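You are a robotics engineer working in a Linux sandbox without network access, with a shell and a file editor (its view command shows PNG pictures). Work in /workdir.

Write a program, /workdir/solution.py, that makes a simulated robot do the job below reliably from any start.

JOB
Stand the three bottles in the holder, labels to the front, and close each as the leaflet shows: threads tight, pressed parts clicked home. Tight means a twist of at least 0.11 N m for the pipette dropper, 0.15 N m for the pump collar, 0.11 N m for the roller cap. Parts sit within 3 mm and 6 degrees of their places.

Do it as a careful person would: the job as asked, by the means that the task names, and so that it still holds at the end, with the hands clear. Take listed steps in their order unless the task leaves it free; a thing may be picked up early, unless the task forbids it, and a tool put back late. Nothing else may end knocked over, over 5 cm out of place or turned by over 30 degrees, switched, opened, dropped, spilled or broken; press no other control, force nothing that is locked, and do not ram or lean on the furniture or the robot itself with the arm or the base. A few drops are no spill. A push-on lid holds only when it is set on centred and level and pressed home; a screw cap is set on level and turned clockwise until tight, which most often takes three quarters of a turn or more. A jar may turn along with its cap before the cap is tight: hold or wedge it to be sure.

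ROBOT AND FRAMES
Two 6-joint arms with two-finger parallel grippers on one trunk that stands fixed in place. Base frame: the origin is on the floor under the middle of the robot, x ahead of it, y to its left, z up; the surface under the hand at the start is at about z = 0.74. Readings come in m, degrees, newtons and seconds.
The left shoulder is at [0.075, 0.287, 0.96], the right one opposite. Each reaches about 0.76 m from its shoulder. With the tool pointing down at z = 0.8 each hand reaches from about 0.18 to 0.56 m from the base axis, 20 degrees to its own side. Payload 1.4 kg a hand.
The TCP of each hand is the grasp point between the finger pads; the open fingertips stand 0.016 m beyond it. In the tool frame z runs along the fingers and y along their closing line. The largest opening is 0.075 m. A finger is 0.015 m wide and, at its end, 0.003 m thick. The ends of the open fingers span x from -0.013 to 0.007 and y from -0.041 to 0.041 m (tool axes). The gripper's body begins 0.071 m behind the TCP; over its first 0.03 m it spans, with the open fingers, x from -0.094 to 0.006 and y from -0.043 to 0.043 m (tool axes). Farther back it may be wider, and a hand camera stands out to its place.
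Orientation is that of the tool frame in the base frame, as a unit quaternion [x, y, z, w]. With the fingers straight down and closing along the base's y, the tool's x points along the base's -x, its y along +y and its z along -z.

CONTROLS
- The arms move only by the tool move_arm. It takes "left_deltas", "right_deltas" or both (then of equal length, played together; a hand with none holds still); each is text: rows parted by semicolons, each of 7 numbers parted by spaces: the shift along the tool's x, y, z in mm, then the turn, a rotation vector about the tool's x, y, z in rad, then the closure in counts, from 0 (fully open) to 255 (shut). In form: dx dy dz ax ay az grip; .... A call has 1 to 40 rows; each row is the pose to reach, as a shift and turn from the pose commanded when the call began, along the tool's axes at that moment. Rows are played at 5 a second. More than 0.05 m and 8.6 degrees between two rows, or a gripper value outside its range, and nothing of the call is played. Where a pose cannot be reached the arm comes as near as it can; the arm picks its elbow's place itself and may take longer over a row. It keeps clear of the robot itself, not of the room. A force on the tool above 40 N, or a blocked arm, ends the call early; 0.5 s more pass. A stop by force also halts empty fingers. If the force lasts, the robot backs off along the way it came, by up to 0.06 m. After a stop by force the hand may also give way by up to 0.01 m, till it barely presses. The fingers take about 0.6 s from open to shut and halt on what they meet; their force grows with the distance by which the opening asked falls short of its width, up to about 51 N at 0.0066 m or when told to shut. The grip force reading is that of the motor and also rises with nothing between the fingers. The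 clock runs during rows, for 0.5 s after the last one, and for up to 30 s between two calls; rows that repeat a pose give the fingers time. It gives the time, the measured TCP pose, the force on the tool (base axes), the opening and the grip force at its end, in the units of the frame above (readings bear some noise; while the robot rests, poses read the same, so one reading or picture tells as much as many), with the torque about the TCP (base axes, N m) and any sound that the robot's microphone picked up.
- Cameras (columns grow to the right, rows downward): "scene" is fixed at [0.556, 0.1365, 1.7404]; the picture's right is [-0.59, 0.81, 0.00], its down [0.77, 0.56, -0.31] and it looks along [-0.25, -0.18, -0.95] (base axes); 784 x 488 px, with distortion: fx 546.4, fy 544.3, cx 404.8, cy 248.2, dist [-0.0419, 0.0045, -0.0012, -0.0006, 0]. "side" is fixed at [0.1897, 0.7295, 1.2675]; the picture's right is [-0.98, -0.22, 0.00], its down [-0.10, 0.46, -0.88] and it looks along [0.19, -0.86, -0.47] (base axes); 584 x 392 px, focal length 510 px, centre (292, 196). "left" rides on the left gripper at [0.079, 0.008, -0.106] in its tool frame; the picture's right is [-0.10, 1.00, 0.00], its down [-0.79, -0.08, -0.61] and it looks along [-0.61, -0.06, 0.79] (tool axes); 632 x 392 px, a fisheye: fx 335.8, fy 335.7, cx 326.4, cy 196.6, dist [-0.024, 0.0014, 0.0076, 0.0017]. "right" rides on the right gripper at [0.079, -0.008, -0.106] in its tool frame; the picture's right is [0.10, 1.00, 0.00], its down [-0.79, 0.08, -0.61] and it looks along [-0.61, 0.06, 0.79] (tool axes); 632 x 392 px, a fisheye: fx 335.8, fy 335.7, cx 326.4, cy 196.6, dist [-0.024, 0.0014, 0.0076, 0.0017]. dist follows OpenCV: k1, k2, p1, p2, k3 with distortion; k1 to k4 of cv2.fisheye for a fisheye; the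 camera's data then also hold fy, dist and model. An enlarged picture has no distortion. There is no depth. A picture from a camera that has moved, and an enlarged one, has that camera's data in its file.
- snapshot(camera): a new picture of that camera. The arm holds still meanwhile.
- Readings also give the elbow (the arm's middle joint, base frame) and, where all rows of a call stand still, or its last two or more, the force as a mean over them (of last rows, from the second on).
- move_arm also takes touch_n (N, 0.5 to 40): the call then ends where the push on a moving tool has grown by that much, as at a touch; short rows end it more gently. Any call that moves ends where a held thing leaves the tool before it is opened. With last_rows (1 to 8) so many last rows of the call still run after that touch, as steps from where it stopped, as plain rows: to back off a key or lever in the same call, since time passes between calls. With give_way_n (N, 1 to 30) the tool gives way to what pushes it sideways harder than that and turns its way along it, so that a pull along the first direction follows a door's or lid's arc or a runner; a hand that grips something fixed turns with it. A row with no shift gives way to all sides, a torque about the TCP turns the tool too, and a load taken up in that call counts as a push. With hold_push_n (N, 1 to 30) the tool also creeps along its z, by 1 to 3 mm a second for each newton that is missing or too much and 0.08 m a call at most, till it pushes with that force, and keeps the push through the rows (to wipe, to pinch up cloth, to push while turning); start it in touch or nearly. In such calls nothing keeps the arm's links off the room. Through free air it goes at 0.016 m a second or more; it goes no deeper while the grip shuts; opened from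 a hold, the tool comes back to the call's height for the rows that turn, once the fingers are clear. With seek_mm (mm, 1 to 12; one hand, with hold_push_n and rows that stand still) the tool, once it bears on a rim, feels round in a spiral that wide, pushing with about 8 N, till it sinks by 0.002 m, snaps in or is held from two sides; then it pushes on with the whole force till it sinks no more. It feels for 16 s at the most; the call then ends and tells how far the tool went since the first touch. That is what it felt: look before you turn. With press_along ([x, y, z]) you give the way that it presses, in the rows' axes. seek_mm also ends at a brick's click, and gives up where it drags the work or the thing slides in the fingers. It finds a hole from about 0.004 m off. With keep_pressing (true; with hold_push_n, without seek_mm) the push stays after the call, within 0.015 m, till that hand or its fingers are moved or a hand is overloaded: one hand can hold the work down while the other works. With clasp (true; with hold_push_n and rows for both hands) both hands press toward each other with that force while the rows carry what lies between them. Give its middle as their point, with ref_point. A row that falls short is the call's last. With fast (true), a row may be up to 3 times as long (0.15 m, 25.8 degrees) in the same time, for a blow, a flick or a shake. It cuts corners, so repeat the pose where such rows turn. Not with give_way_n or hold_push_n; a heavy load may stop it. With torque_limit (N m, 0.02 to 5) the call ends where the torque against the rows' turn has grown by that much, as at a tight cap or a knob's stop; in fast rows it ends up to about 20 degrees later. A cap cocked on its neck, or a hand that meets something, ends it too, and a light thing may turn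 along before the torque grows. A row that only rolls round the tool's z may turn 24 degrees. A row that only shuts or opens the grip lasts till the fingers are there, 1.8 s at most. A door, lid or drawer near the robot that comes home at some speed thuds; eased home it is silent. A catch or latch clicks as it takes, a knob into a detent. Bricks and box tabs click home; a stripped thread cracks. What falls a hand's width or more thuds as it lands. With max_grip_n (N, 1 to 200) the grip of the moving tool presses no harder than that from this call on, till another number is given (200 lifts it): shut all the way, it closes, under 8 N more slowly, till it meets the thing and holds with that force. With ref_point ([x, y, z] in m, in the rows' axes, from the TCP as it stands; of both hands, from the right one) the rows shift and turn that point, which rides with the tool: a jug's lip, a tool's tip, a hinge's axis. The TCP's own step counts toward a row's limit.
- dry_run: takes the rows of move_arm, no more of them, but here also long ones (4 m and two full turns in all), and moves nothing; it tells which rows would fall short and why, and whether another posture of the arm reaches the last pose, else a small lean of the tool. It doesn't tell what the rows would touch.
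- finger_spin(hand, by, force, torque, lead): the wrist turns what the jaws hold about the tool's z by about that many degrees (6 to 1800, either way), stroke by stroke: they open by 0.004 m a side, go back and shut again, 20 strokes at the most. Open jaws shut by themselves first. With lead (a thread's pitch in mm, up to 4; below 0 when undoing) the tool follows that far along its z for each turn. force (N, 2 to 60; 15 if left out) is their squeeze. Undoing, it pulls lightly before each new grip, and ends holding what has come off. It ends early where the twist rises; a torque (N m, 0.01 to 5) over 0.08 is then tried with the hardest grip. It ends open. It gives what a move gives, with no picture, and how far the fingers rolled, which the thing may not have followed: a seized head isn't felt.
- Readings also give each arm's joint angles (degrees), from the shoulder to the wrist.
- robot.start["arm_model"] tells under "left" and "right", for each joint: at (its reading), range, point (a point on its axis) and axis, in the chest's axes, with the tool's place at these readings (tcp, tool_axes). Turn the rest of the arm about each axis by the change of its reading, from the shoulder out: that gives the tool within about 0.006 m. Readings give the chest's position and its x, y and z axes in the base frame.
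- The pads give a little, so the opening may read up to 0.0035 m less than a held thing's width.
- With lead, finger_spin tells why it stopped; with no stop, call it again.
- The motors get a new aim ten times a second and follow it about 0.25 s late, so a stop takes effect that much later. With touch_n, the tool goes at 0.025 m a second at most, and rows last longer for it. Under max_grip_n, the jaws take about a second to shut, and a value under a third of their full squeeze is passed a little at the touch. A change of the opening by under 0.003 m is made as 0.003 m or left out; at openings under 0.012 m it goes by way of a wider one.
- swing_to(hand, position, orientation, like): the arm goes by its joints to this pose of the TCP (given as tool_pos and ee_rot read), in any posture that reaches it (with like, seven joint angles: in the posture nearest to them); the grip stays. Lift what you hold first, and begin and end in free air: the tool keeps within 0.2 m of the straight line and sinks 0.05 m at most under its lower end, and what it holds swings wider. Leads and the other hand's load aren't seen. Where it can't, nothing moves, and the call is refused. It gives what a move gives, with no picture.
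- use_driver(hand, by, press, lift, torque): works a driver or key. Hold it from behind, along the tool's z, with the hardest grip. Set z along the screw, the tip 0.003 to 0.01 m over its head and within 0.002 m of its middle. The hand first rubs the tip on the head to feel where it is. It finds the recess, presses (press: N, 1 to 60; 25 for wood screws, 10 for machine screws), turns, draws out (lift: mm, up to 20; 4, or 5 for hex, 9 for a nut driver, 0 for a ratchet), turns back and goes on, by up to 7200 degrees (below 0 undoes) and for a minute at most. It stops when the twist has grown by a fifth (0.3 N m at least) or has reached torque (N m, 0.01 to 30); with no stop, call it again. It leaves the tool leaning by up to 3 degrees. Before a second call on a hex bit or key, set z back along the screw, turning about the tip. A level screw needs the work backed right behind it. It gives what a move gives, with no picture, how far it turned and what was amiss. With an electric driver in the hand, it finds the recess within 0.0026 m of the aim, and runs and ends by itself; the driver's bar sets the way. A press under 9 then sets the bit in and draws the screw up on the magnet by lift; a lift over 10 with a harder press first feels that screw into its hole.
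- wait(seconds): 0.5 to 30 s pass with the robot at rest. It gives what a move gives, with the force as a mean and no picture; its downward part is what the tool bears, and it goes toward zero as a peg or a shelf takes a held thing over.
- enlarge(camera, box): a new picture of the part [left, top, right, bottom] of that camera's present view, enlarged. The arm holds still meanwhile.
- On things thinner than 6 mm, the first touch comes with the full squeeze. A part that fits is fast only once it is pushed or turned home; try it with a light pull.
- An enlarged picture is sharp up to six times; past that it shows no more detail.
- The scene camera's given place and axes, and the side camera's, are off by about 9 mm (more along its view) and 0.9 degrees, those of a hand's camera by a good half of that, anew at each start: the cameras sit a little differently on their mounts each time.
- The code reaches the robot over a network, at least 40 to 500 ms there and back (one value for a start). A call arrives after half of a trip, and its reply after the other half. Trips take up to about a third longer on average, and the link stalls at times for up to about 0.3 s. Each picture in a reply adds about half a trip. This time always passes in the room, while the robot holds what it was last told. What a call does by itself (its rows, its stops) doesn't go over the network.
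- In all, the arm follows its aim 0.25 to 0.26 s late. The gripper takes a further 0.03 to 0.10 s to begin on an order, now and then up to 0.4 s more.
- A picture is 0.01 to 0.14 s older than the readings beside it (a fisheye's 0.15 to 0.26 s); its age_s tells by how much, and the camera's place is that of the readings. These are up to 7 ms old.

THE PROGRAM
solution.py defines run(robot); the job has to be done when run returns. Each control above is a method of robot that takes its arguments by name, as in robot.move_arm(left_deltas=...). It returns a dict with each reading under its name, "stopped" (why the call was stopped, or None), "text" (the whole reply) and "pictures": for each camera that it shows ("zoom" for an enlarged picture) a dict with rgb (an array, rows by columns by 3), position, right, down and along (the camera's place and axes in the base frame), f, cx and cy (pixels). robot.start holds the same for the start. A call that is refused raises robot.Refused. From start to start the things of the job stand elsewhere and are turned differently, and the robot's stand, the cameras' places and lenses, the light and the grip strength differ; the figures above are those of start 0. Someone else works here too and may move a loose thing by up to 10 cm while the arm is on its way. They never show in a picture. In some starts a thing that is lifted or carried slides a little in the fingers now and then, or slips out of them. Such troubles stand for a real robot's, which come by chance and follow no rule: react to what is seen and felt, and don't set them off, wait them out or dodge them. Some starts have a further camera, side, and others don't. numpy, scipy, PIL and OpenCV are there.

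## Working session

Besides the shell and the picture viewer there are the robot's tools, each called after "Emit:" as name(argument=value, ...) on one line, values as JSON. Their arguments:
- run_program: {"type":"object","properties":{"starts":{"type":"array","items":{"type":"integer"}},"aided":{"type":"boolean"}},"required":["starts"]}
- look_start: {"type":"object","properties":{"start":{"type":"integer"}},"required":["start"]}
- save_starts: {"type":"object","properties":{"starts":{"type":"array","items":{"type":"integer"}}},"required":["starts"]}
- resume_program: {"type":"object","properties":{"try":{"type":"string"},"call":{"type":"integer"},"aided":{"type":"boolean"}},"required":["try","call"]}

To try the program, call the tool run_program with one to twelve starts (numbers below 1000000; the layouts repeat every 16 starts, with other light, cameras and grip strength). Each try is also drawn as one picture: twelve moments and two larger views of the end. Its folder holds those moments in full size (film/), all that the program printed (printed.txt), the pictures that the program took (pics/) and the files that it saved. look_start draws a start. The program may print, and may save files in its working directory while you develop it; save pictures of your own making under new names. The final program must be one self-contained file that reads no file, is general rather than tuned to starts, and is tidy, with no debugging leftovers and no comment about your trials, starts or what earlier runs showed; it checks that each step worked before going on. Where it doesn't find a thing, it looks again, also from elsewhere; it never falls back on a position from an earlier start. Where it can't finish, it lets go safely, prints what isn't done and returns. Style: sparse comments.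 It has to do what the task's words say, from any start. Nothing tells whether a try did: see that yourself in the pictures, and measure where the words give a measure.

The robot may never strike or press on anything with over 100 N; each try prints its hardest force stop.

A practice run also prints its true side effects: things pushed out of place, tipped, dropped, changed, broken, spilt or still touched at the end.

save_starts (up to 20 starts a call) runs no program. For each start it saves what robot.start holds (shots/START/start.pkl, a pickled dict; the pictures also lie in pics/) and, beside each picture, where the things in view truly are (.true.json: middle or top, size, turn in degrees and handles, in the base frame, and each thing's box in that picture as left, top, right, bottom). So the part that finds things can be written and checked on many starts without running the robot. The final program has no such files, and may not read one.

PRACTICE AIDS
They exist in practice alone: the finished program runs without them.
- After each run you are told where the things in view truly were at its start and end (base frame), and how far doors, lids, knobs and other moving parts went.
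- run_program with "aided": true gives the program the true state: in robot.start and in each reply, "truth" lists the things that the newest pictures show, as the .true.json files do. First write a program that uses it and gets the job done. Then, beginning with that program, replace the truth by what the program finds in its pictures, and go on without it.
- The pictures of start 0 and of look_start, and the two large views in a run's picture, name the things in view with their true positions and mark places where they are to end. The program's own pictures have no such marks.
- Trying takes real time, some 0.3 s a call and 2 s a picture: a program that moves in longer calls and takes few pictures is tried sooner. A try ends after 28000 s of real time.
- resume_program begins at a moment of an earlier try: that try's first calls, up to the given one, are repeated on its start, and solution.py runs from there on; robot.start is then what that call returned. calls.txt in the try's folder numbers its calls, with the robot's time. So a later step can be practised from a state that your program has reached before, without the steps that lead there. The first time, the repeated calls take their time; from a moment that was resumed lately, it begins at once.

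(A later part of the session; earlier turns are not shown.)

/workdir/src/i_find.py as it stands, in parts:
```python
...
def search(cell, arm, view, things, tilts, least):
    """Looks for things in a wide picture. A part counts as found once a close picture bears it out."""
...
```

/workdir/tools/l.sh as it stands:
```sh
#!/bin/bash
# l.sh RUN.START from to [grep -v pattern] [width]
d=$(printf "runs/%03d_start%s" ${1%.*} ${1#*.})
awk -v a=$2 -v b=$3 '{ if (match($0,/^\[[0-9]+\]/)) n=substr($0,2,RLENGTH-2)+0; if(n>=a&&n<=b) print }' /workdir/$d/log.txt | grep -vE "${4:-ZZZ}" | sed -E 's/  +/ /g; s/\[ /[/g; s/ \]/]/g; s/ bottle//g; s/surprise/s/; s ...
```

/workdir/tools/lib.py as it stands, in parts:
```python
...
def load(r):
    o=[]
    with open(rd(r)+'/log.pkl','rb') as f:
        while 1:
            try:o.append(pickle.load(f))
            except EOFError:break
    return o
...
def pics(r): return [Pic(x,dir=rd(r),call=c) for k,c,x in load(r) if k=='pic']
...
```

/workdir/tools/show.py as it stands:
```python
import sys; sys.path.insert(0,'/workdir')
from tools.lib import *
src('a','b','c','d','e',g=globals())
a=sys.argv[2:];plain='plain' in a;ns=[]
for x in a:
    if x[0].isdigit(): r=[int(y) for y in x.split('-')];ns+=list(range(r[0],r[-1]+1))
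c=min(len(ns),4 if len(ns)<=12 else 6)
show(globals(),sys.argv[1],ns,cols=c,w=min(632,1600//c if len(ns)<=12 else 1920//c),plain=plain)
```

```bash
cd /workdir; grep -n "===== .*cover" runs/035_start23/log.txt | head -4; bash tools/l.sh 35.23 440 530 " pic |settle|TEXT|fit (holder|white|rack|grey|pump|collar|button|green)|close in|hover| turn " 210 | head -64
```

```text
777:[415] ===== cover t=990 real 1147
791:[424] ===== held cover t=1014 real 1166
798:[427] ===== over cover t=1024 real 1178
971:[485] ===== cover t=1191 real 1412
[440] fit cover sup 0.46 weak 0.15 n 219 s 0.6 [-0.11 -0.02 0.03 -0.07 0. 0.01]
[440] line up [0.9 0.2] aim [0. 0.] gap 26.679 tilt [3.02 -0.28 0.73] <cover [469 -109 856 906] y-30 t177> <green [464 -111 754 828] y-36 t0>
[442] fit cover sup 0.46 weak 0.15 n 220 s 0.3 [-0.02 0.01 0. -0.04 0.01 0.01]
[442] line up [0.9 0.47] aim [0. 0.] gap 26.939 tilt [3.22 -0.32 0.66] <cover [469 -109 857 906] y-30 t177> <green [464 -111 754 828] y-36 t0>
[443] swung in [7.17 -2.81 42.2] entry 17.500 [-8.9 4.7 8.3] lag [-0.19 3.66 -0.07 2.44 2.75 -0.06]
[444] rubbed [6.95 -3.07 43.43]
[445] fit cover sup 0.53 weak 0.28 n 218 s 1.0 [0.06 -0.06 -0.01 0.09 -0.01 -0.02]
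[445] seen [6.63 -0.31 44.31] <cover [468 -112 857 906] y-32 t176> <green [463 -113 754 829] y-36 t2>
[445] resting [4.91 -4.78] expected [0.9 0.47]
[448] fit cover sup 0.49 weak 0.19 n 218 s 0.8 [0.15 0.03 0.04 0.03 0. -0.01]
[448] line up [0.81 1.47] aim [-1. 1.] gap 27.663 tilt [3.53 -1.18 -0.36] <cover [469 -108 858 908] y-31 t177> <green [464 -111 754 828] y-36 t0>
[450] fit cover sup 0.47 weak 0.23 n 220 s 1.2 [0.09 -0.11 0.05 0.02 -0. -0.01]
[450] line up [1.23 0.45] aim [-1. 1.] gap 26.758 tilt [3.71 -1.38 -0.59] <cover [469 -109 857 907] y-31 t177> <green [464 -111 754 828] y-36 t0>
[452] fit cover sup 0.52 weak 0.23 n 216 s 0.6 [0.09 0.01 0.04 0.01 0. -0.]
[452] line up [-2.12 1.42] aim [-1. 1.] gap 27.346 tilt [3.57 -1.57 -0.87] <cover [466 -108 858 907] y-32 t177> <green [464 -111 754 828] y-36 t0>
[454] fit cover sup 0.51 weak 0.20 n 216 s 0.8 [0.08 0.05 0.05 0.01 0. -0.]
[454] line up [-1.08 1.47] aim [-1. 1.] gap 27.813 tilt [3.95 -1.63 -0.79] <cover [467 -108 858 908] y-31 t176> <green [464 -111 754 828] y-36 t0>
[455] swung in [4.8 -2.11 41.52] entry 17.500 [-8.8 4.9 7.3] lag [-0.29 3.5 0.18 2.11 2.84 0.11]
[456] rubbed [5. -1.39 42.43]
[457] fit cover sup 0.60 weak 0.11 n 216 s 1.0 [0.03 -0. 0.01 0.11 -0. -0.01]
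[457] seen [4.25 -0.86 43.59] <cover [467 -110 857 906] y-33 t175> <green [464 -112 754 829] y-36 t1>
[457] resting [2.75 -3.36] expected [-1.08 1.47]
[460] NOT SEEN cover sup 0.43 weak 0.22 n 215 s 1.1 [0. -0.07 0.09 0.02 -0. -0.]
[460] line up [1.29 2.26] aim [-1.5 1.5] gap 26.360 tilt [2.79 -0.35 0.37] <cover [470 -108 858 907] y-30 t177> <green [464 -112 754 828] y-36 t0>
[462] fit cover sup 0.46 weak 0.20 n 215 s 0.9 [0.03 -0. 0.07 0.07 -0.01 -0.01]
[462] line up [-0.47 2.2] aim [-1.5 1.5] gap 26.111 tilt [2.79 -0.65 0.02] <cover [468 -108 858 907] y-31 t177> <green [464 -112 754 828] y-36 t0>
[464] NOT SEEN cover sup 0.43 weak 0.16 n 215 s 0.9 [0.06 0.08 0.03 0. 0. -0.]
[464] line up [-2.48 2.53] aim [-1.5 1.5] gap 25.813 tilt [2.62 -0.82 -0.22] <cover [466 -108 857 906] y-31 t177> <green [464 -112 754 828] y-36 t0>
[466] fit cover sup 0.48 weak 0.19 n 213 s 1.1 [0.07 0.09 0.06 -0.02 0. -0.]
[466] line up [-0.73 0.65] aim [-1.5 1.5] gap 29.551 tilt [3.47 -1.28 -0.39] <cover [468 -109 861 910] y-31 t177> <green [464 -112 754 828] y-36 t0>
[467] swung in [4.84 -2.48 40.32] entry 17.500 [-8. 4.9 8.7] lag [-0.29 3.57 -0.09 2.11 2.71 0.11]
[468] rubbed [4.92 -2.82 41.49]
[469] fit cover sup 0.51 weak 0.13 n 213 s 1.0 [0.03 0.02 0.07 0.08 -0. -0.]
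[469] seen [4.81 -0.96 42.71] <cover [467 -111 857 906] y-33 t176> <green [464 -112 754 829] y-36 t1>
[469] resting [3.08 -3.93] expected [-0.73 0.65]
[472] NOT SEEN cover sup 0.44 weak 0.22 n 215 s 1.0 [0. -0.06 0.09 0.01 -0.01 -0.]
[472] line up [-0.36 3.03] aim [-1.75 1.75] gap 24.470 tilt [2.44 -0.38 0.35] <cover [468 -107 857 906] y-30 t177> <green [464 -112 754 828] y-36 t0>
[474] NOT SEEN cover sup 0.42 weak 0.23 n 217 s 0.8 [0.04 -0.03 0.05 0.06 -0.01 -0.]
[474] line up [-1.5 2.61] aim [-1.75 1.75] gap 25.771 tilt [2.54 -0.77 -0.06] <cover [467 -108 858 907] y-30 t177> <green [464 -112 754 828] y-36 t0>
[474] TROUBLE the cover can't be lined up over its seat
[477] fit cover sup 0.74 weak 0.61 n 313 s 1.2 [0.18 -0.15 0.03 -0.03 0.01 -0.02]
[479] put down -1.875 [2.2 -1.2 1.7] <cover [478 93 741 785] y162 t91>
[482] fit cover sup 0.72 weak 0.56 n 295 s 1.4 [1.43 -0.39 0.6 -0.1 0.25 -0.03]
[482] left cover [474.87 63.16 757.83] [-55.08 76.02 55.18] <cover [478 94 739 782] y162 t90>
[485] ===== cover t=1191 real 1412
[485] PLAN direct cover 3.519 here 0.736 there 0.833
[485] PLAN cover 3.519 left h 35 lean 28 spin 180 bank 0 via None
[487] fit cover sup 0.68 weak 0.54 n 234 s 1.5 [-1.44 0.31 -0.93 0.28 0.79 -0.08]
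[490] fit cover sup 0.76 weak 0.61 n 368 s 1.6 [-0.26 -1.43 0.8 0.11 0.28 -0.32]
[491] gripped 31.200 from 58.900 rows 7 force 21.700
[493] fit cover sup 0.73 weak 0.58 n 309 s 1.2 [-0.22 -0.99 0.05 -1.03 0.44 -0.]
[493] ===== held cover t=1212 real 1429
[495] fit cover sup 0.81 weak 0.72 n 309 s 0.3 [-0.01 0.01 0.06 0.05 -0.09 -0.]
[496] ===== over cover t=1222 real 1442
[499] NOT SEEN button SLIP sup 0.00 weak 0.00 n 0 s 4.7 [6.5 -5.37 10.78 0. -0. 0.]
[499] fit cover sup 0.83 weak 0.70 n 269 s 0.2 [0.02 0.02 -0.01 0.01 0. 0.]
[499] line up [3.76 2.23] aim [0. 0.] gap 25.807 tilt [3.86 -0.79 -0.44] <cover [470 -112 860 910] y-33 t176> <green [463 -112 754 828] y-36 t0>
[501] NOT SEEN button SLIP sup 0.00 weak 0.00 n 0 s 4.3 [5.4 -5.49 10.53 -0. -0. -0.]
[501] fit cover sup 0.82 weak 0.65 n 262 s 0.1 [-0.01 -0.01 0.01 -0. 0.01 -0.]
[501] line up [0.72 -6.52] aim [0. 0.] gap 12.538 tilt [4.81 -0.51 -1.84] <cover [467 -113 862 912] y-34 t176> <green [463 -112 754 828] y-36 t0>
[503] NOT SEEN collar sup 0.45 weak 0.24 n 82 s 3.1 [-0.15 0.37 0.51 -0.08 -0.2 -0.02]
[503] NOT SEEN button SLIP sup 0.00 weak 0.00 n 0 s 4.7 [6.18 -5.75 10.44 0. 0. 0.]
[503] fit cover sup 0.82 weak 0.67 n 269 s 0.1 [0.01 -0.01 -0. 0. -0. -0.]
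[503] line up [-3.86 -3.77] aim [0. 0.] gap 25.144 tilt [3.24 -0.47 -1.49] <cover [463 -111 871 920] y-34 t177> <green [463 -112 754 828] y-36 t0>
```

```bash
cd /workdir && python3 - <<'E'
import glob,json
for s in range(32):
    T={}
    for f in glob.glob(f'/workdir/shots/{s}/pics/*.true.json'):
        j=json.load(open(f))
        for t in (j if isinstance(j,list) else j['things']): T[t['name']]=t
    print(s,[(n.split()[-1],round(t['tilt'])) for n,t in T.items() if t.get('tilt',0)>3 and 'leaflet' not in n],end='; ')
E
echo; grep -E "<cover" runs/035_start23/log.txt | head -3 | cut -c1-200; bash tools/l.sh 35.23 120 128 "pic |settle" 160| head; bash tools/l.sh 35.23 415 428 "settle|fit (holder|white|rack|grey|pump|collar|button|green)" 160 | head -24
```

```text
0 [('dropper', 85)]; 1 [('dropper', 90)]; 2 [('dropper', 90)]; 3 [('dropper', 93)]; 4 [('dropper', 90)]; 5 [('dropper', 84)]; 6 [('dropper', 90)]; 7 [('dropper', 90), ('button', 7)]; 8 [('dropper', 90)]; 9 [('dropper', 90)]; 10 [('dropper', 90)]; 11 [('dropper', 90)]; 12 [('dropper', 95)]; 13 [('dropper', 85)]; 14 [('dropper', 90)]; 15 [('wiper', 71), ('dropper', 103)]; 16 [('dropper', 85)]; 17 [('dropper', 90)]; 18 [('dropper', 90)]; 19 [('dropper', 93)]; 20 [('dropper', 90)]; 21 [('dropper', 84)]; 22 [('dropper', 90)]; 23 [('dropper', 90), ('button', 7)]; 24 [('dropper', 90)]; 25 [('dropper', 90)]; 26 [('dropper', 90)]; 27 [('dropper', 90)]; 28 [('dropper', 95)]; 29 [('dropper', 85)]; 30 [('dropper', 90)]; 31 [('wiper', 71), ('dropper', 103)]; 
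[24]  FOUND cover [403.45 130.01 767.45] [-0.  0.  1.] <cover [399 132 744 791] y-92 t0>
[135]  GLIMPSED cover [388.09 251.92 757.15] [ 0.29  0.96 -0.01] <cover [379 256 735 778] y165 t90>
[138]  FOUND cover [386.77 252.74 757.01] [ 0.28  0.96 -0.02] <cover [379 256 735 778] y165 t90>
[124] ===== blue t=295 real 311
[126] LOOK left [485.86 40.16 740.] ['blue']
[127] fit holder sup 0.62 weak 0.50 n 276 s 1.1 [-0.61 -1.57 -0.65 -0.22 0.04 0.25]
[127] NOT SEEN rack
[127] fit white tray sup 0.99 weak 0.90 n 253 s 1.3 [-0.36 -1.4 -0.67 -0.17 -0.02 -0.25]
[127] NOT SEEN grey tray
[127] NOT SEEN cover SLIP sup 0.26 weak 0.08 n 58 s 4.1 [6. -40.55 -1.55 -3.26 -1.93 -0.68]
[128] NOT SEEN cover SLIP sup 0.25 weak 0.04 n 219 s 1.8 [12.48 -8.48 -0.36 -4.65 2.11 -0.07]
[128] fit cap sup 0.73 weak 0.50 n 89 s 2.8 [-0.91 0.25 0.66 0.11 -0.06 -0.07]
[128] guesses (0, 90, 108, 72, 126, 54, 28) [('blue', 0.77, [428.0, 85.0], 108), ('blue', 0.75, [426.0, 87.0], 126), ('blue', 0.75, [428.0, 84.0], 90), ('blue',
[415] pic 150 f 1521
[415] left button [0.5 0.37 87.98] [0.13 -0.17 19.92] <button [463 -111 843 857] y-109 t0>
[415] ===== cover t=990 real 1147
[415] PLAN direct cover 3.557 here 0.722 there 0.836
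[415] PLAN cover 3.557 left h 35 lean -17 spin 0 bank 0 via None
[418] pic 151 f 765
[418] fit cover sup 0.77 weak 0.48 n 266 s 2.6 [-2.47 1.45 -3.74 0.19 -0.19 0.15]
[418] hover [2.03 2.49 -4.4] opening 58.000 play 12.500
[418] close in [-7.64 1.15 32.24] 33.006 seen
[421] pic 152 f 927
[421] fit cover sup 0.84 weak 0.47 n 397 s 3.0 [1.54 -0.9 -0.31 -0.03 -0.68 -0.03]
[421] close in [0.61 -1.5 0.88] 0.643 seen
[422] gripped 32.200 from 57.800 rows 6 force 21.600
[424] pic 153 f 936
[424] fit cover sup 0.83 weak 0.32 n 344 s 1.7 [-1.22 -0.06 -0.1 -0.72 -0.05 -0.]
[424] ===== held cover t=1014 real 1166
[424] turn 290.000 cost 1.404 rise 1.000
[426] pic 154 f 927
[426] fit cover sup 0.71 weak 0.58 n 351 s 0.5 [-0.02 0.08 -0.03 0.05 -0. -0.]
[427] pic 155 f 437
[427] ===== over cover t=1024 real 1178
[427] turn 290.000 cost 1.396 rise 1.000
```

```bash
cd /workdir && python3 - <<'E'
import sys; sys.path.insert(0,'/workdir')
from tools.lib import *
src('a','b','c','d','e',g=globals())
P=pics('35.23');a=[(p['n'],p['at']) for p in P if 134<=p['at']<=139 or 486<=p['at']<=496];print(a)
E
python3 tools/show.py 35.23 151-154 plain; bash tools/l.sh 35.31 150 240 " pic |settle|TEXT|fit |rivals|guesses|hover|NOT SEEN (rack|grey|white|holder)" 170 | head -60
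```

```text
[(56, 134), (57, 135), (58, 137), (59, 138), (177, 487), (178, 490), (179, 493), (180, 495), (181, 496)]
[151] left blue [64.81 0.78 13.48] [0. 0.61 0.21] <blue b [543 -25 754 828] y-66 t0>
[153] label blue {0: 0.163}
[153] ===== wiper t=369 real 438
[153] PLAN direct wiper 50.440 here 29.475 there 1.639
[153] PLAN wiper 38.059 right h 12 lean 15 spin 0 bank 0 via (array([385.39, -193.49, 743.96]), 60)
[153] PLAN direct dropper inf here 16.838 there 1.470
[153] PLAN dropper 31.806 right h 62 lean -24 spin 180 bank 0 via (array([415., -60., 740.]), 180)
[155] close in [-6.43 0.76 31.44] 32.095 seen
[158] close in [-0.33 -3.74 -2.3] -2.118 seen
[159] close in [0.94 -2.63 -1.95] -2.076 
[160] close in [1.04 -2.27 -1.84] -1.998 
[161] close in [-0.1 -3.28 -2.08] -1.966 seen
[162] close in [-0.25 -2.9 -2.01] -1.877 
[163] close in [-0.04 -2.78 -1.94] -1.855 seen
[164] gripped 29.000 from 49.800 rows 6 force 26.000
[165] gripped 29.000 from 29.000 rows 3 force 26.400
[165] TROUBLE the fingers missed the dropper
[169] ===== wiper t=417 real 500
[169] PLAN direct wiper 50.327 here 32.140 there 1.639
[169] PLAN wiper 40.633 right h 12 lean 8 spin 0 bank 0 via (array([385.27, -193.44, 743.98]), 60)
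[169] PLAN direct dropper inf here 19.135 there 1.469
[169] PLAN dropper 29.394 right h 62 lean -9 spin 180 bank 0 via (array([397.88, -289.94, 744.08]), 300)
[175] close in [3.51 -0.22 33.31] 33.435 seen
[178] close in [-2.17 -1.43 -0.84] -0.664 seen
[179] gripped 36.600 from 49.800 rows 6 force 27.100
[180] gripped 36.600 from 36.600 rows 4 force 27.500
[180] TROUBLE the fingers missed the dropper
[184] ===== wiper t=458 real 545
[184] PLAN direct wiper 56.402 here 21.837 there 1.639
[184] PLAN wiper 30.335 right h 12 lean 8 spin 0 bank 0 via (array([385.84, -193.73, 743.98]), 60)
[184] PLAN direct dropper inf here 28.010 there 1.481
[184] PLAN dropper 39.222 right h 84 lean 34 spin 0 bank 30 via (array([417.82, -194.82, 743.94]), 160)
[190] close in [16.28 -21.47 30.34] 40.539 seen
[193] close in [0.67 -1.5 0.21] 1.204 seen
[194] gripped 14.200 from 25.400 rows 4 force 22.300
[196] ===== held dropper t=498 real 589
[200] put down 2.249 [-1. 0.4 2.6] <droppe [433 -208 748 775] y-160 t90>
[203] left dropper [448.23 -273.94 757.91] [-84.06 58.79 82.82] <droppe [438 -206 740 773] y-159 t90>
[203] ===== wiper t=514 real 607
[203] PLAN direct wiper 39.195 here 3.874 there 1.639
[203] PLAN wiper 13.696 right h 12 lean 8 spin 0 bank 0 via (array([398.69, -290.16, 744.1]), 280)
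[209] close in [9.47 -0.17 20.05] 22.117 seen
[212] close in [-2.11 -0.38 -1.39] -2.183 seen
[213] close in [-0.56 -0.56 -1.07] -1.214 
[214] close in [-0.71 -1.78 -1.34] -1.520 seen
[215] close in [-0.22 -0.27 -0.65] -0.685 
[216] close in [0.09 -1.03 -0.76] -0.644 seen
[217] gripped 15.800 from 25.400 rows 3 force 26.900
[219] ===== held wiper t=557 real 650
[223] put down -0.165 [-0.9 -0.4 3.3] <wiper [407 -266 740 765] y-132 t91>
[226] NOT SEEN wiper sup 0.34 weak 0.18 n 463 s 2.2 [-0.63 -0.36 -3.5 -0.5 -3.37 -0.21]
[226] TROUBLE the wiper isn't where it should be
[230] ===== wiper t=579 real 671
[231] LOOK right [397.08 -285.8 740.] ['wiper']
[233] GLIMPSED wiper [391.89 -286.72 750.05] [0.66 -0.66 0.35] <wiper [404 -265 738 765] y-150 t70>
[234] LOOK right [391.89 -286.72 740.] ['wiper']
[236] FOUND wiper [392.31 -287.32 751.3] [0.66 -0.67 0.35] <wiper [404 -265 738 765] y-150 t70>
[236] PLAN direct wiper 3.210 here 0.722 there 1.640
[236] PLAN wiper 3.210 right h 12 lean -24 spin 0 bank 0 via None
[238] close in [-2.43 2.19 26.56] 26.679 seen
```

View /workdir/v/a.jpg

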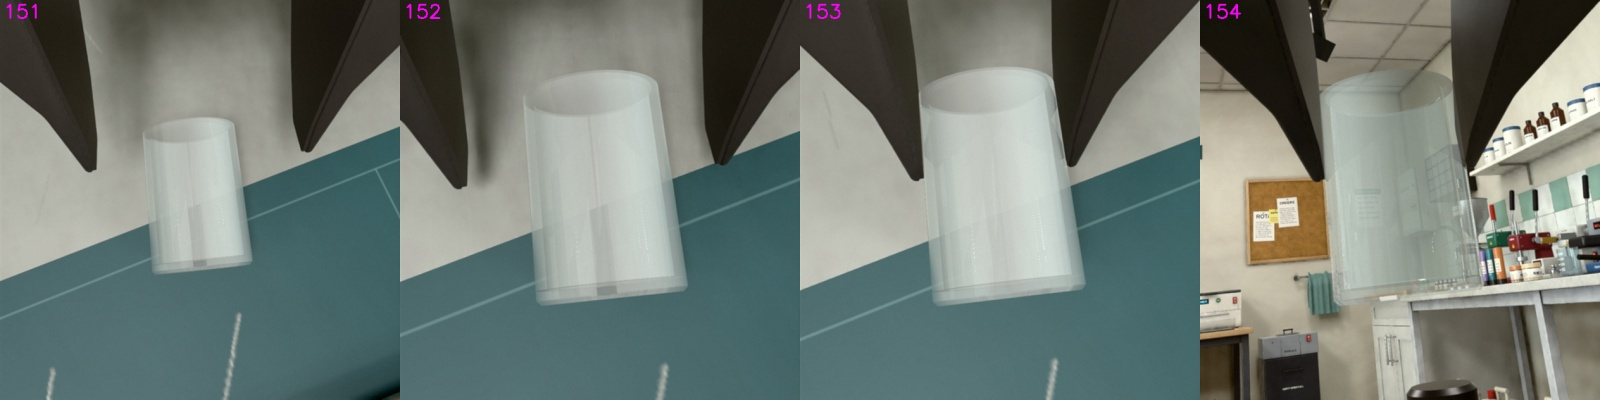

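```bash
cd /workdir && bash tools/l.sh 35.31 240 340 " pic |settle|TEXT|fit |rivals|guesses|hover|NOT SEEN (rack|grey|white|holder)|close in| turn |line up" 190 | head -40; python3 - <<'E'
import sys; sys.path.insert(0,'/workdir')
from tools.lib import *
P=pics('35.31');print([(p['n'],p['at']) for p in P if 153<=p['at']<=200 or 240<=p['at']<=300])
E
```

```text
[245] gripped 15.800 from 36.300 rows 5 force 27.900
[247] ===== held wiper t=619 real 711
[250] ===== over wiper t=625 real 722
[264] swung in [-0.38 -0.14 -2.12] entry 8.200 [-2.1 -2.6 3.4] lag [-0. 1.15 -0.32 0.27 -0.07 0.05]
[265] seen [-0.35 -1.33 -4.44] <wiper [503 103 848 862] y-101 t1> <brown [491 92 754 828] y-67 t0>
[266] down [4.22 -12.68 -16.88] [0.5 0.4 2.6] <wiper [496 96 834 849] y-101 t4> <brown [491 92 754 828] y-67 t0>
[268] left wiper [0. 0. 67.] [0. 0. 98.21] <wiper [496 95 828 841] y-101 t0>
[268] ===== wiper t=675 real 781
[268] STROKES wiper 40.519 left [15. 310. 0.]
[277] gripped 15.800 from 43.200 rows 7 force 32.700
[279] press 18 [1.2 -0.4 9.1] [1.2 -0.07 6.29] False
[280] press 25 [2.9 -1.3 8.9] [0.87 -0.86 6.07] False
[281] press 31 [6.9 -4.7 9.] [0.81 -0.08 4.43] False
[282] press 37 [-3.3 1.2 3.6] [0.26 -0.06 -2.36] False
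[283] press 42 [-0.2 -0.5 6.7] [0.01 -0.94 -2.39] False
[288] left wiper [-0.38 2.54 68.92] [-0.72 1.04 98.12] <wiper [496 95 828 841] y-94 t0>
[288] ===== wiper t=718 real 826
[288] STROKES wiper 40.793 left [15. 340. 0.]
[296] gripped 15.800 from 41.900 rows 6 force 33.700
[298] press 18 [2.3 -1.2 7.1] [0.74 -1.03 5.34] False
[299] press 25 [2.9 -1.8 7.3] [0.73 -1.04 5.23] False
[300] press 31 [1.8 -1.3 8.3] [1.58 -0.43 3.77] False
[301] press 37 [1.1 -0.5 4.9] [1.15 -0.85 -3.15] False
[302] press 42 [-2.8 1.4 5.] [1.19 -0.97 -3.21] False
[307] left wiper [-0.51 4.45 67.7] [1.56 -3.35 98.17] <wiper [734 354 735 760] y-174 t70>
[307] ===== wiper t=753 real 867
[307] STROKES wiper 40.938 left [15. 0. 0.]
[325] gripped 0.300 from 41.900 rows 6 force 0.100
[325] TROUBLE the fingers missed the wiper
[330] ===== wiper t=832 real 919
[330] STROKES wiper 41.272 left [15. 10. 0.]
[332] NOT SEEN wiper sup 0.39 weak 0.29 n 250 s 1.7 [-2.76 -0.71 -1.61 -0.19 0.77 -0.07]
[332] TROUBLE the wiper isn't where it should be
[336] ===== wiper t=840 real 925
[337] LOOK left [494.61 75.38 740.] ['wiper']
[339] LOOK left [494.61 75.38 740.] ['wiper']
[(65, 153), (66, 155), (67, 158), (68, 161), (69, 163), (70, 171), (71, 173), (72, 175), (73, 178), (74, 187), (75, 190), (76, 193), (77, 196), (78, 198), (94, 241), (95, 244), (96, 247), (97, 249), (98, 250), (99, 253), (100, 255), (101, 257), (102, 259), (103, 261), (104, 263), (105, 265), (106, 271), (107, 274), (108, 276), (109, 288), (110, 290), (111, 293), (112, 295)]
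```

```bash
cd /workdir && bash tools/l.sh 35.31 241 278 " pic |settle|TEXT|rivals|guesses|hover|close in" 200 | head -52; python3 tools/show.py 35.31 96 98 99 105 106 108 109 66
```

```text
[241] fit wiper sup 0.59 weak 0.31 n 508 s 3.2 [-2.62 2.12 -0.44 0.08 0.31 0.53]
[244] fit wiper sup 0.60 weak 0.30 n 499 s 1.8 [-0.71 0.85 -0.02 -0.05 0.07 0.22]
[245] gripped 15.800 from 36.300 rows 5 force 27.900
[247] fit wiper sup 0.60 weak 0.52 n 415 s 1.9 [1.51 0.45 0.62 2.15 -4.67 -0.01]
[247] ===== held wiper t=619 real 711
[247] turn 100.000 cost 0.973 rise 1.000
[249] fit wiper sup 0.53 weak 0.39 n 427 s 0.7 [-0.05 -0.08 -0.19 -0.06 0.23 -0.01]
[250] fit holder sup 0.85 weak 0.62 n 181 s 1.7 [0.43 1.38 -0.59 0.09 0.02 -0.45]
[250] fit brown sup 0.74 weak 0.25 n 211 s 2.1 [0.28 -0.06 -0.01 -0.1 -0.39 -0.09]
[250] ===== over wiper t=625 real 722
[250] turn 100.000 cost 0.954 rise 1.000
[253] fit brown sup 0.75 weak 0.57 n 401 s 2.4 [0.47 2.31 2.63 0.44 -0.14 -0.32]
[253] fit wiper SLIP sup 0.81 weak 0.02 n 185 s 3.2 [-5.21 -2.64 -16.73 -0.71 1.21 -0.22]
[253] line up [-1.55 -1.38] aim [0. 0.] gap -8.769 tilt [-0.48 0.37 0.01] <wiper [490 94 834 849] y-100 t4> <brown [491 92 754 828] y-67 t0>
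[255] fit brown sup 0.74 weak 0.55 n 346 s 2.7 [0.01 -0.27 0.76 0.19 -0.12 0.08]
[255] fit wiper SLIP sup 0.56 weak 0.15 n 395 s 2.3 [-5.99 -1.53 -5.49 -0.97 2.45 1.32]
[255] line up [-2.74 -2.63] aim [0. 0.] gap 4.880 tilt [-0.74 0.63 1.44] <wiper [494 98 854 868] y-100 t2> <brown [491 92 754 828] y-67 t0>
[257] fit brown sup 0.73 weak 0.61 n 315 s 2.1 [0.42 0.03 0.27 0.2 -0.08 0.04]
[257] fit wiper SLIP sup 0.53 weak 0.08 n 378 s 1.9 [-7.48 0.23 -2.85 -0.21 1.37 1.81]
[257] line up [-5.71 -3.88] aim [0. 0.] gap 9.504 tilt [-0.66 0.86 3.02] <wiper [497 101 862 875] y-100 t1> <brown [491 92 754 828] y-67 t0>
[259] fit brown sup 0.72 weak 0.60 n 297 s 1.8 [-0.65 -0.29 0.17 0.1 -0.05 0.25]
[259] fit wiper SLIP sup 0.56 weak 0.15 n 366 s 2.1 [-6.89 -0.53 -1.69 -0.03 0.86 1.42]
[259] line up [-6.7 -5.7] aim [0. 0.] gap 10.819 tilt [-0.72 0.9 3.98] <wiper [501 103 865 879] y-100 t1> <brown [491 92 754 828] y-67 t0>
[261] fit brown sup 0.71 weak 0.54 n 287 s 1.8 [-0.45 -0.1 0.31 0.13 -0.07 0.24]
[261] fit wiper SLIP sup 0.56 weak 0.09 n 326 s 3.1 [5.25 1.86 -2.01 0.1 0.97 -4.09]
[261] line up [3.27 3.63] aim [0. 0.] gap 9.393 tilt [-0.58 0.89 -0.63] <wiper [507 108 866 880] y-101 t1> <brown [491 92 754 828] y-67 t0>
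[263] fit brown sup 0.66 weak 0.45 n 265 s 1.7 [-1.38 -0.43 0.13 0.02 -0.01 0.31]
[263] fit wiper SLIP sup 0.55 weak 0.10 n 342 s 0.7 [0.52 0.27 -0.61 -0.19 0.29 -1.13]
[263] line up [1.6 1.7] aim [0. 0.] gap 13.124 tilt [-0.74 0.95 -2.1] <wiper [506 106 871 884] y-101 t1> <brown [491 92 754 828] y-67 t0>
[264] swung in [-0.38 -0.14 -2.12] entry 8.200 [-2.1 -2.6 3.4] lag [-0. 1.15 -0.32 0.27 -0.07 0.05]
[265] fit brown sup 0.80 weak 0.61 n 300 s 2.3 [0.01 -0.98 -1.41 -0.24 0.07 -0.03]
[265] fit wiper SLIP sup 0.72 weak 0.19 n 93 s 1.2 [-1.68 0.24 -3.83 0.52 2.51 0.33]
[265] seen [-0.35 -1.33 -4.44] <wiper [503 103 848 862] y-101 t1> <brown [491 92 754 828] y-67 t0>
[266] down [4.22 -12.68 -16.88] [0.5 0.4 2.6] <wiper [496 96 834 849] y-101 t4> <brown [491 92 754 828] y-67 t0>
[268] left wiper [0. 0. 67.] [0. 0. 98.21] <wiper [496 95 828 841] y-101 t0>
[268] ===== wiper t=675 real 781
[268] STROKES wiper 40.519 left [15. 310. 0.]
[271] fit wiper sup 0.80 weak 0.69 n 364 s 3.4 [5.14 0.65 8.37 -0.01 0.4 0.25]
[274] fit wiper sup 0.80 weak 0.65 n 540 s 2.5 [3.35 1.06 0.8 -0.02 -0.48 0.14]
[276] fit wiper sup 0.77 weak 0.64 n 538 s 0.6 [0.37 -0.4 -0.13 -0.06 -0.1 0.]
[277] gripped 15.800 from 43.200 rows 7 force 32.700
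```

View /workdir/v/a.jpg

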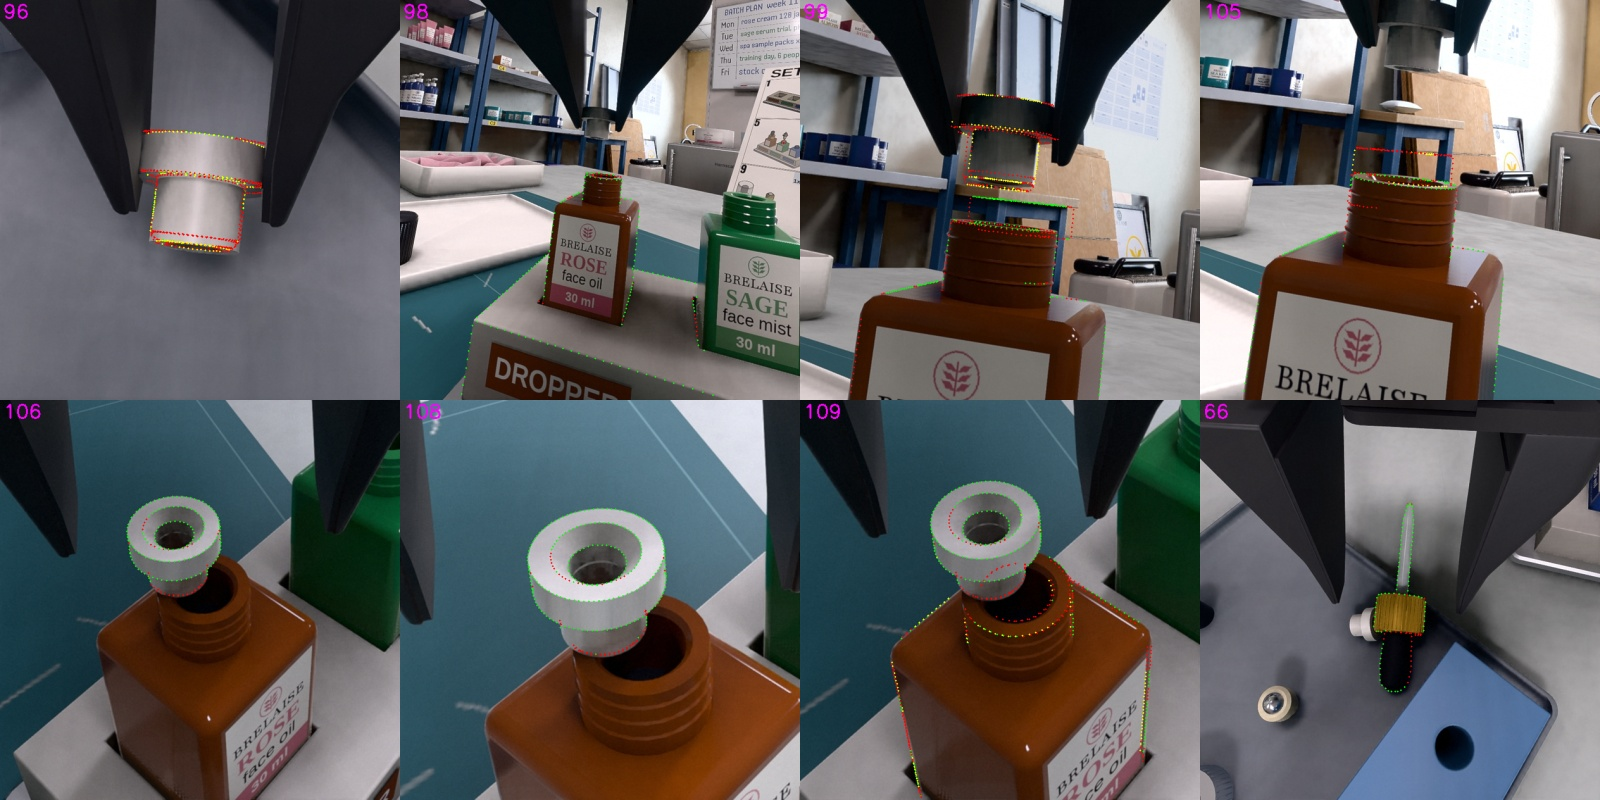

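```bash
cd /workdir && python3 - <<'E'
import re,glob
rows=[]
for d in sorted(glob.glob('runs/03[1245]_start*')):
    held=None
    for l in open(d+'/log.txt'):
        m=re.search(r'===== held (.*) t=',l)
        if m: held=m[1]
        if ' left ' in l[:14] or 'TROUBLE' in l: held=None
        m=re.search(r'  fit (.*) SLIP sup ([\d.]+) weak ([\d.]+) n (\d+) surprise ([\d.]+) (\[.*\])',l)
        if m and m[1]==held and 'NOT' not in l: rows.append('%s %s %s s%s w%s n%s %s'%(d[5:].replace('_start','.'),l.split()[0],m[1][:6],m[2],m[3],m[4],[round(float(x)) for x in m[6][1:-1].split()]))
print(len(rows));print('\n'.join(rows[:60]))
E
```

```text
33
031.41 [129] blue b s0.65 w0.54 n257 [-1, 0, 1, 0, 2, 1]
031.41 [346] button s0.84 w0.75 n316 [-1, 2, 0, -1, -1, 0]
031.42 [119] blue b s0.73 w0.48 n421 [0, -2, -4, -1, 0, 0]
031.43 [91] green  s0.71 w0.63 n421 [0, 0, -4, 0, 0, 0]
031.43 [358] collar s0.74 w0.38 n300 [-1, 0, 0, 0, 3, 0]
031.43 [566] cap s0.69 w0.34 n375 [-1, -1, -3, -1, 1, 0]
031.44 [74] green  s0.79 w0.69 n338 [0, 1, -2, 1, 0, 1]
031.53 [46] brown  s0.84 w0.69 n417 [1, 2, -3, 1, -1, 0]
032.51 [486] cap s0.71 w0.59 n290 [0, 0, 0, 1, -1, 0]
032.54 [199] droppe s0.71 w0.63 n161 [7, -2, -1, -1, -2, 0]
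032.54 [287] collar s0.82 w0.55 n302 [0, 0, 0, 0, -2, 0]
032.61 [350] button s0.82 w0.68 n317 [-1, 0, 1, 5, 1, 0]
034.15 [71] brown  s0.71 w0.57 n233 [0, 2, -6, 0, -1, 1]
034.3 [242] green  s0.77 w0.57 n451 [0, 0, -3, 0, 0, 0]
034.4 [122] brown  s0.70 w0.57 n344 [0, 2, 0, 1, 0, -1]
035.20 [451] cover s0.62 w0.41 n207 [4, 4, -3, -1, 1, 0]
035.23 [42] brown  s0.70 w0.47 n446 [0, 0, -5, 0, 0, 0]
035.23 [153] blue b s0.62 w0.47 n180 [9, 0, -2, 0, -7, -3]
035.23 [435] cover s0.56 w0.22 n214 [7, 0, 3, 0, -1, 0]
035.23 [438] cover s0.48 w0.18 n216 [3, 0, 1, 0, 0, 0]
035.23 [801] cover s0.86 w0.77 n329 [1, 0, -3, 0, -1, 0]
035.23 [829] cover s0.84 w0.77 n301 [0, 0, -2, 0, 0, 0]
035.23 [849] cover s0.83 w0.60 n301 [0, 0, -2, 0, 0, 0]
035.31 [253] wiper s0.81 w0.02 n185 [-5, -3, -17, -1, 1, 0]
035.31 [255] wiper s0.56 w0.15 n395 [-6, -2, -5, -1, 2, 1]
035.31 [257] wiper s0.53 w0.08 n378 [-7, 0, -3, 0, 1, 2]
035.31 [259] wiper s0.56 w0.15 n366 [-7, -1, -2, 0, 1, 1]
035.31 [261] wiper s0.56 w0.09 n326 [5, 2, -2, 0, 1, -4]
035.31 [263] wiper s0.55 w0.10 n342 [1, 0, -1, 0, 0, -1]
035.31 [265] wiper s0.72 w0.19 n93 [-2, 0, -4, 1, 3, 0]
035.34 [364] cover s0.72 w0.48 n213 [-15, -17, 9, -24, 21, 2]
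035.34 [367] cover s0.53 w0.36 n140 [0, 0, 3, -3, 1, -1]
035.34 [369] cover s0.70 w0.25 n143 [0, -1, 1, 3, -2, 2]
```

```bash
cd /workdir && bash tools/l.sh 35.20 300 328 " pic |settle|TEXT|fit (holder|green|pump|white|grey|rack)|rivals|guesses|hover|close in" 190 | tail -14; echo; bash tools/l.sh 35.20 440 525 " pic |settle|TEXT|fit |rivals|guesses|hover|close in|line up| turn |NOT SEEN (pump|coll|butt)|rubbed" 170 | head -30; echo;  bash tools/l.sh 35.24 150 182 " pic |settle|TEXT|fit |rivals|guesses" 150 | tail -19
```

```text
[319] PLAN direct collar 1.329 here 0.764 there 0.565
[319] PLAN collar 1.329 right h 4.500 lean 22 spin 10 bank 0 via None
[321] NOT SEEN collar SLIP sup 0.14 weak 0.02 n 346 s 3.9 [24.21 -10.97 12.65 -1.6 -3.71 -0.07]
[321] TROUBLE the collar isn't where it should be
[325] ===== collar t=654 real 736
[326] LOOK right [537.24 -430.43 740.] ['collar']
[327] NOT SEEN holder
[327] NOT SEEN white tray
[327] fit button sup 0.75 weak 0.55 n 52 s 2.5 [-1.42 -0.36 0.66 0.01 0.06 -0.1]
[327] fit ball sup 0.68 weak 0.51 n 66 s 1.5 [-0.02 -0.15 -0.43 0.04 -0.07 -0.03]
[328] fit collar sup 0.83 weak 0.66 n 288 s 1.1 [1.17 0.73 -0.74 -0.06 0.07 -0.]
[328] FOUND collar [472.16 -438.5 751.22] [0. 0. 1.] <collar [473 -434 744 758] y-83 t0>
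[328] PLAN direct collar 1.410 here 0.628 there 0.567
[328] PLAN collar 1.410 right h 4.500 lean 15 spin 300 bank 0 via None

[441] gripped 31.500 from 58.500 rows 7 force 26.100
[443] ===== held cover t=892 real 1008
[446] STILL MOVING [2.05 0.89 -0.12]
[448] ===== over cover t=899 real 1018
[454] swung in [0.64 -0.69 14.46] entry 17.500 [-5.6 -1.6 4.6] lag [0.05 1.88 -0.2 0.09 0.01 -0.03]
[456] seen [-0.07 -0.29 15.44] <cover [541 -161 834 883] y-150 t3> <green [546 -159 754 828] y-24 t0>
[456] resting [-0.87 -0.45] expected [0.67 -0.35]
[462] swung in [-0.51 1.23 14.59] entry 17.500 [-6.6 -1.3 3.3] lag [-0.03 1.84 -0.2 0.29 -0.08 -0.05]
[464] seen [-0.66 0.68 15.12] <cover [541 -159 834 882] y-150 t1> <green [546 -159 754 829] y-24 t1>
[464] resting [-0.96 0.68] expected [-0.02 0.8]
[470] swung in [0.33 0.64 14.79] entry 17.500 [-7.9 -2.1 4.3] lag [0.01 1.89 -0.21 0.3 -0.02 -0.11]
[472] seen [-0. 0.87 15.23] <cover [542 -160 834 882] y-150 t1> <green [546 -159 754 829] y-23 t1>
[472] resting [-0.17 0.61] expected [0.31 0.39]
[480] swung in [0.57 1.68 15.] entry 17.500 [-6.1 -2.1 4.6] lag [-0.1 1.92 -0.22 0.27 0.01 -0.03]
[482] seen [-0.38 0.2 16.37] <cover [543 -160 834 881] y-149 t1> <green [547 -159 754 828] y-22 t0>
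[482] resting [-0.5 0.26] expected [1.3 0.35]
[488] swung in [1.45 1.03 15.2] entry 17.500 [-8.6 -3. 4.3] lag [-0.08 1.98 -0.23 0.25 -0. -0.03]
[490] seen [1.7 0.7 15.67] <cover [544 -160 834 881] y-149 t1> <green [547 -158 754 829] y-22 t1>
[490] resting [1.49 -0.16] expected [1.77 -0.44]
[496] swung in [1.5 0.5 15.23] entry 17.500 [-9.6 -2.7 4.1] lag [-0.02 1.85 -0.02 0.16 0.04 -0.02]
[498] seen [1.23 0.5 15.9] <cover [544 -159 834 882] y-148 t1> <green [547 -158 754 829] y-22 t1>
[498] resting [1.06 -0.13] expected [0.78 -0.45]
[504] swung in [-0.12 0.04 15.03] entry 17.500 [-8.2 -2.2 4.5] lag [-0.04 1.95 -0.26 0.31 -0.09 -0.06]
[506] seen [-0.07 -0.35 15.91] <cover [543 -160 834 882] y-148 t1> <green [547 -159 754 829] y-22 t1>
[506] resting [-0.46 -0.39] expected [-0.06 -0.58]
[512] swung in [1.15 -0.11 15.37] entry 17.500 [-7.2 -3. 3.5] lag [-0.07 1.98 -0.25 0.31 0.01 0.01]
[514] seen [1.36 -0.42 16.11] <cover [545 -160 834 882] y-148 t1> <green [547 -158 754 829] y-22 t1>
[514] resting [0.87 -0.99] expected [0.99 -1.24]
[514] TROUBLE the cover doesn't go in
[520] put down 0.375 [-1.8 -1.3 3.5] <cover [544 62 744 792] y-128 t2>

[152] hover [0.47 2.06 -5.66] opening 40.000 play 6.556
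[152] close in [14.44 -2.42 20.47] 25.066 seen
[155] close in [-3.51 -0.95 -3.32] -4.737 seen
[156] close in [1.14 0.96 2.97] 3.080 
[157] close in [-3.6 -2.36 0.53] -1.639 
[158] close in [10.54 4.14 4.41] 9.962 
[161] close in [8.69 0.18 5.82] 9.879 seen
[164] close in [12.05 3.43 5.92] 12.063 seen
[167] close in [7.03 1.33 2.17] 5.947 seen
[168] close in [-2.31 -1.13 -1.27] -2.370 
[169] close in [4.47 0.37 4.19] 6.016 
[170] close in [6.56 3.24 4.05] 7.180 
[173] close in [-10.07 -3.97 -5.71] -10.394 seen
[176] close in [-4.07 -0.84 -1.31] -3.443 seen
[177] close in [5.39 2.86 3.42] 6.023 
[178] TROUBLE the fingers don't get round the dropper
[182] ===== dropper t=395 real 433
[182] PLAN direct dropper 8.488 here 4.349 there 1.536
[182] PLAN dropper 8.488 left h 84 lean 46 spin 180 bank 0 via None
```

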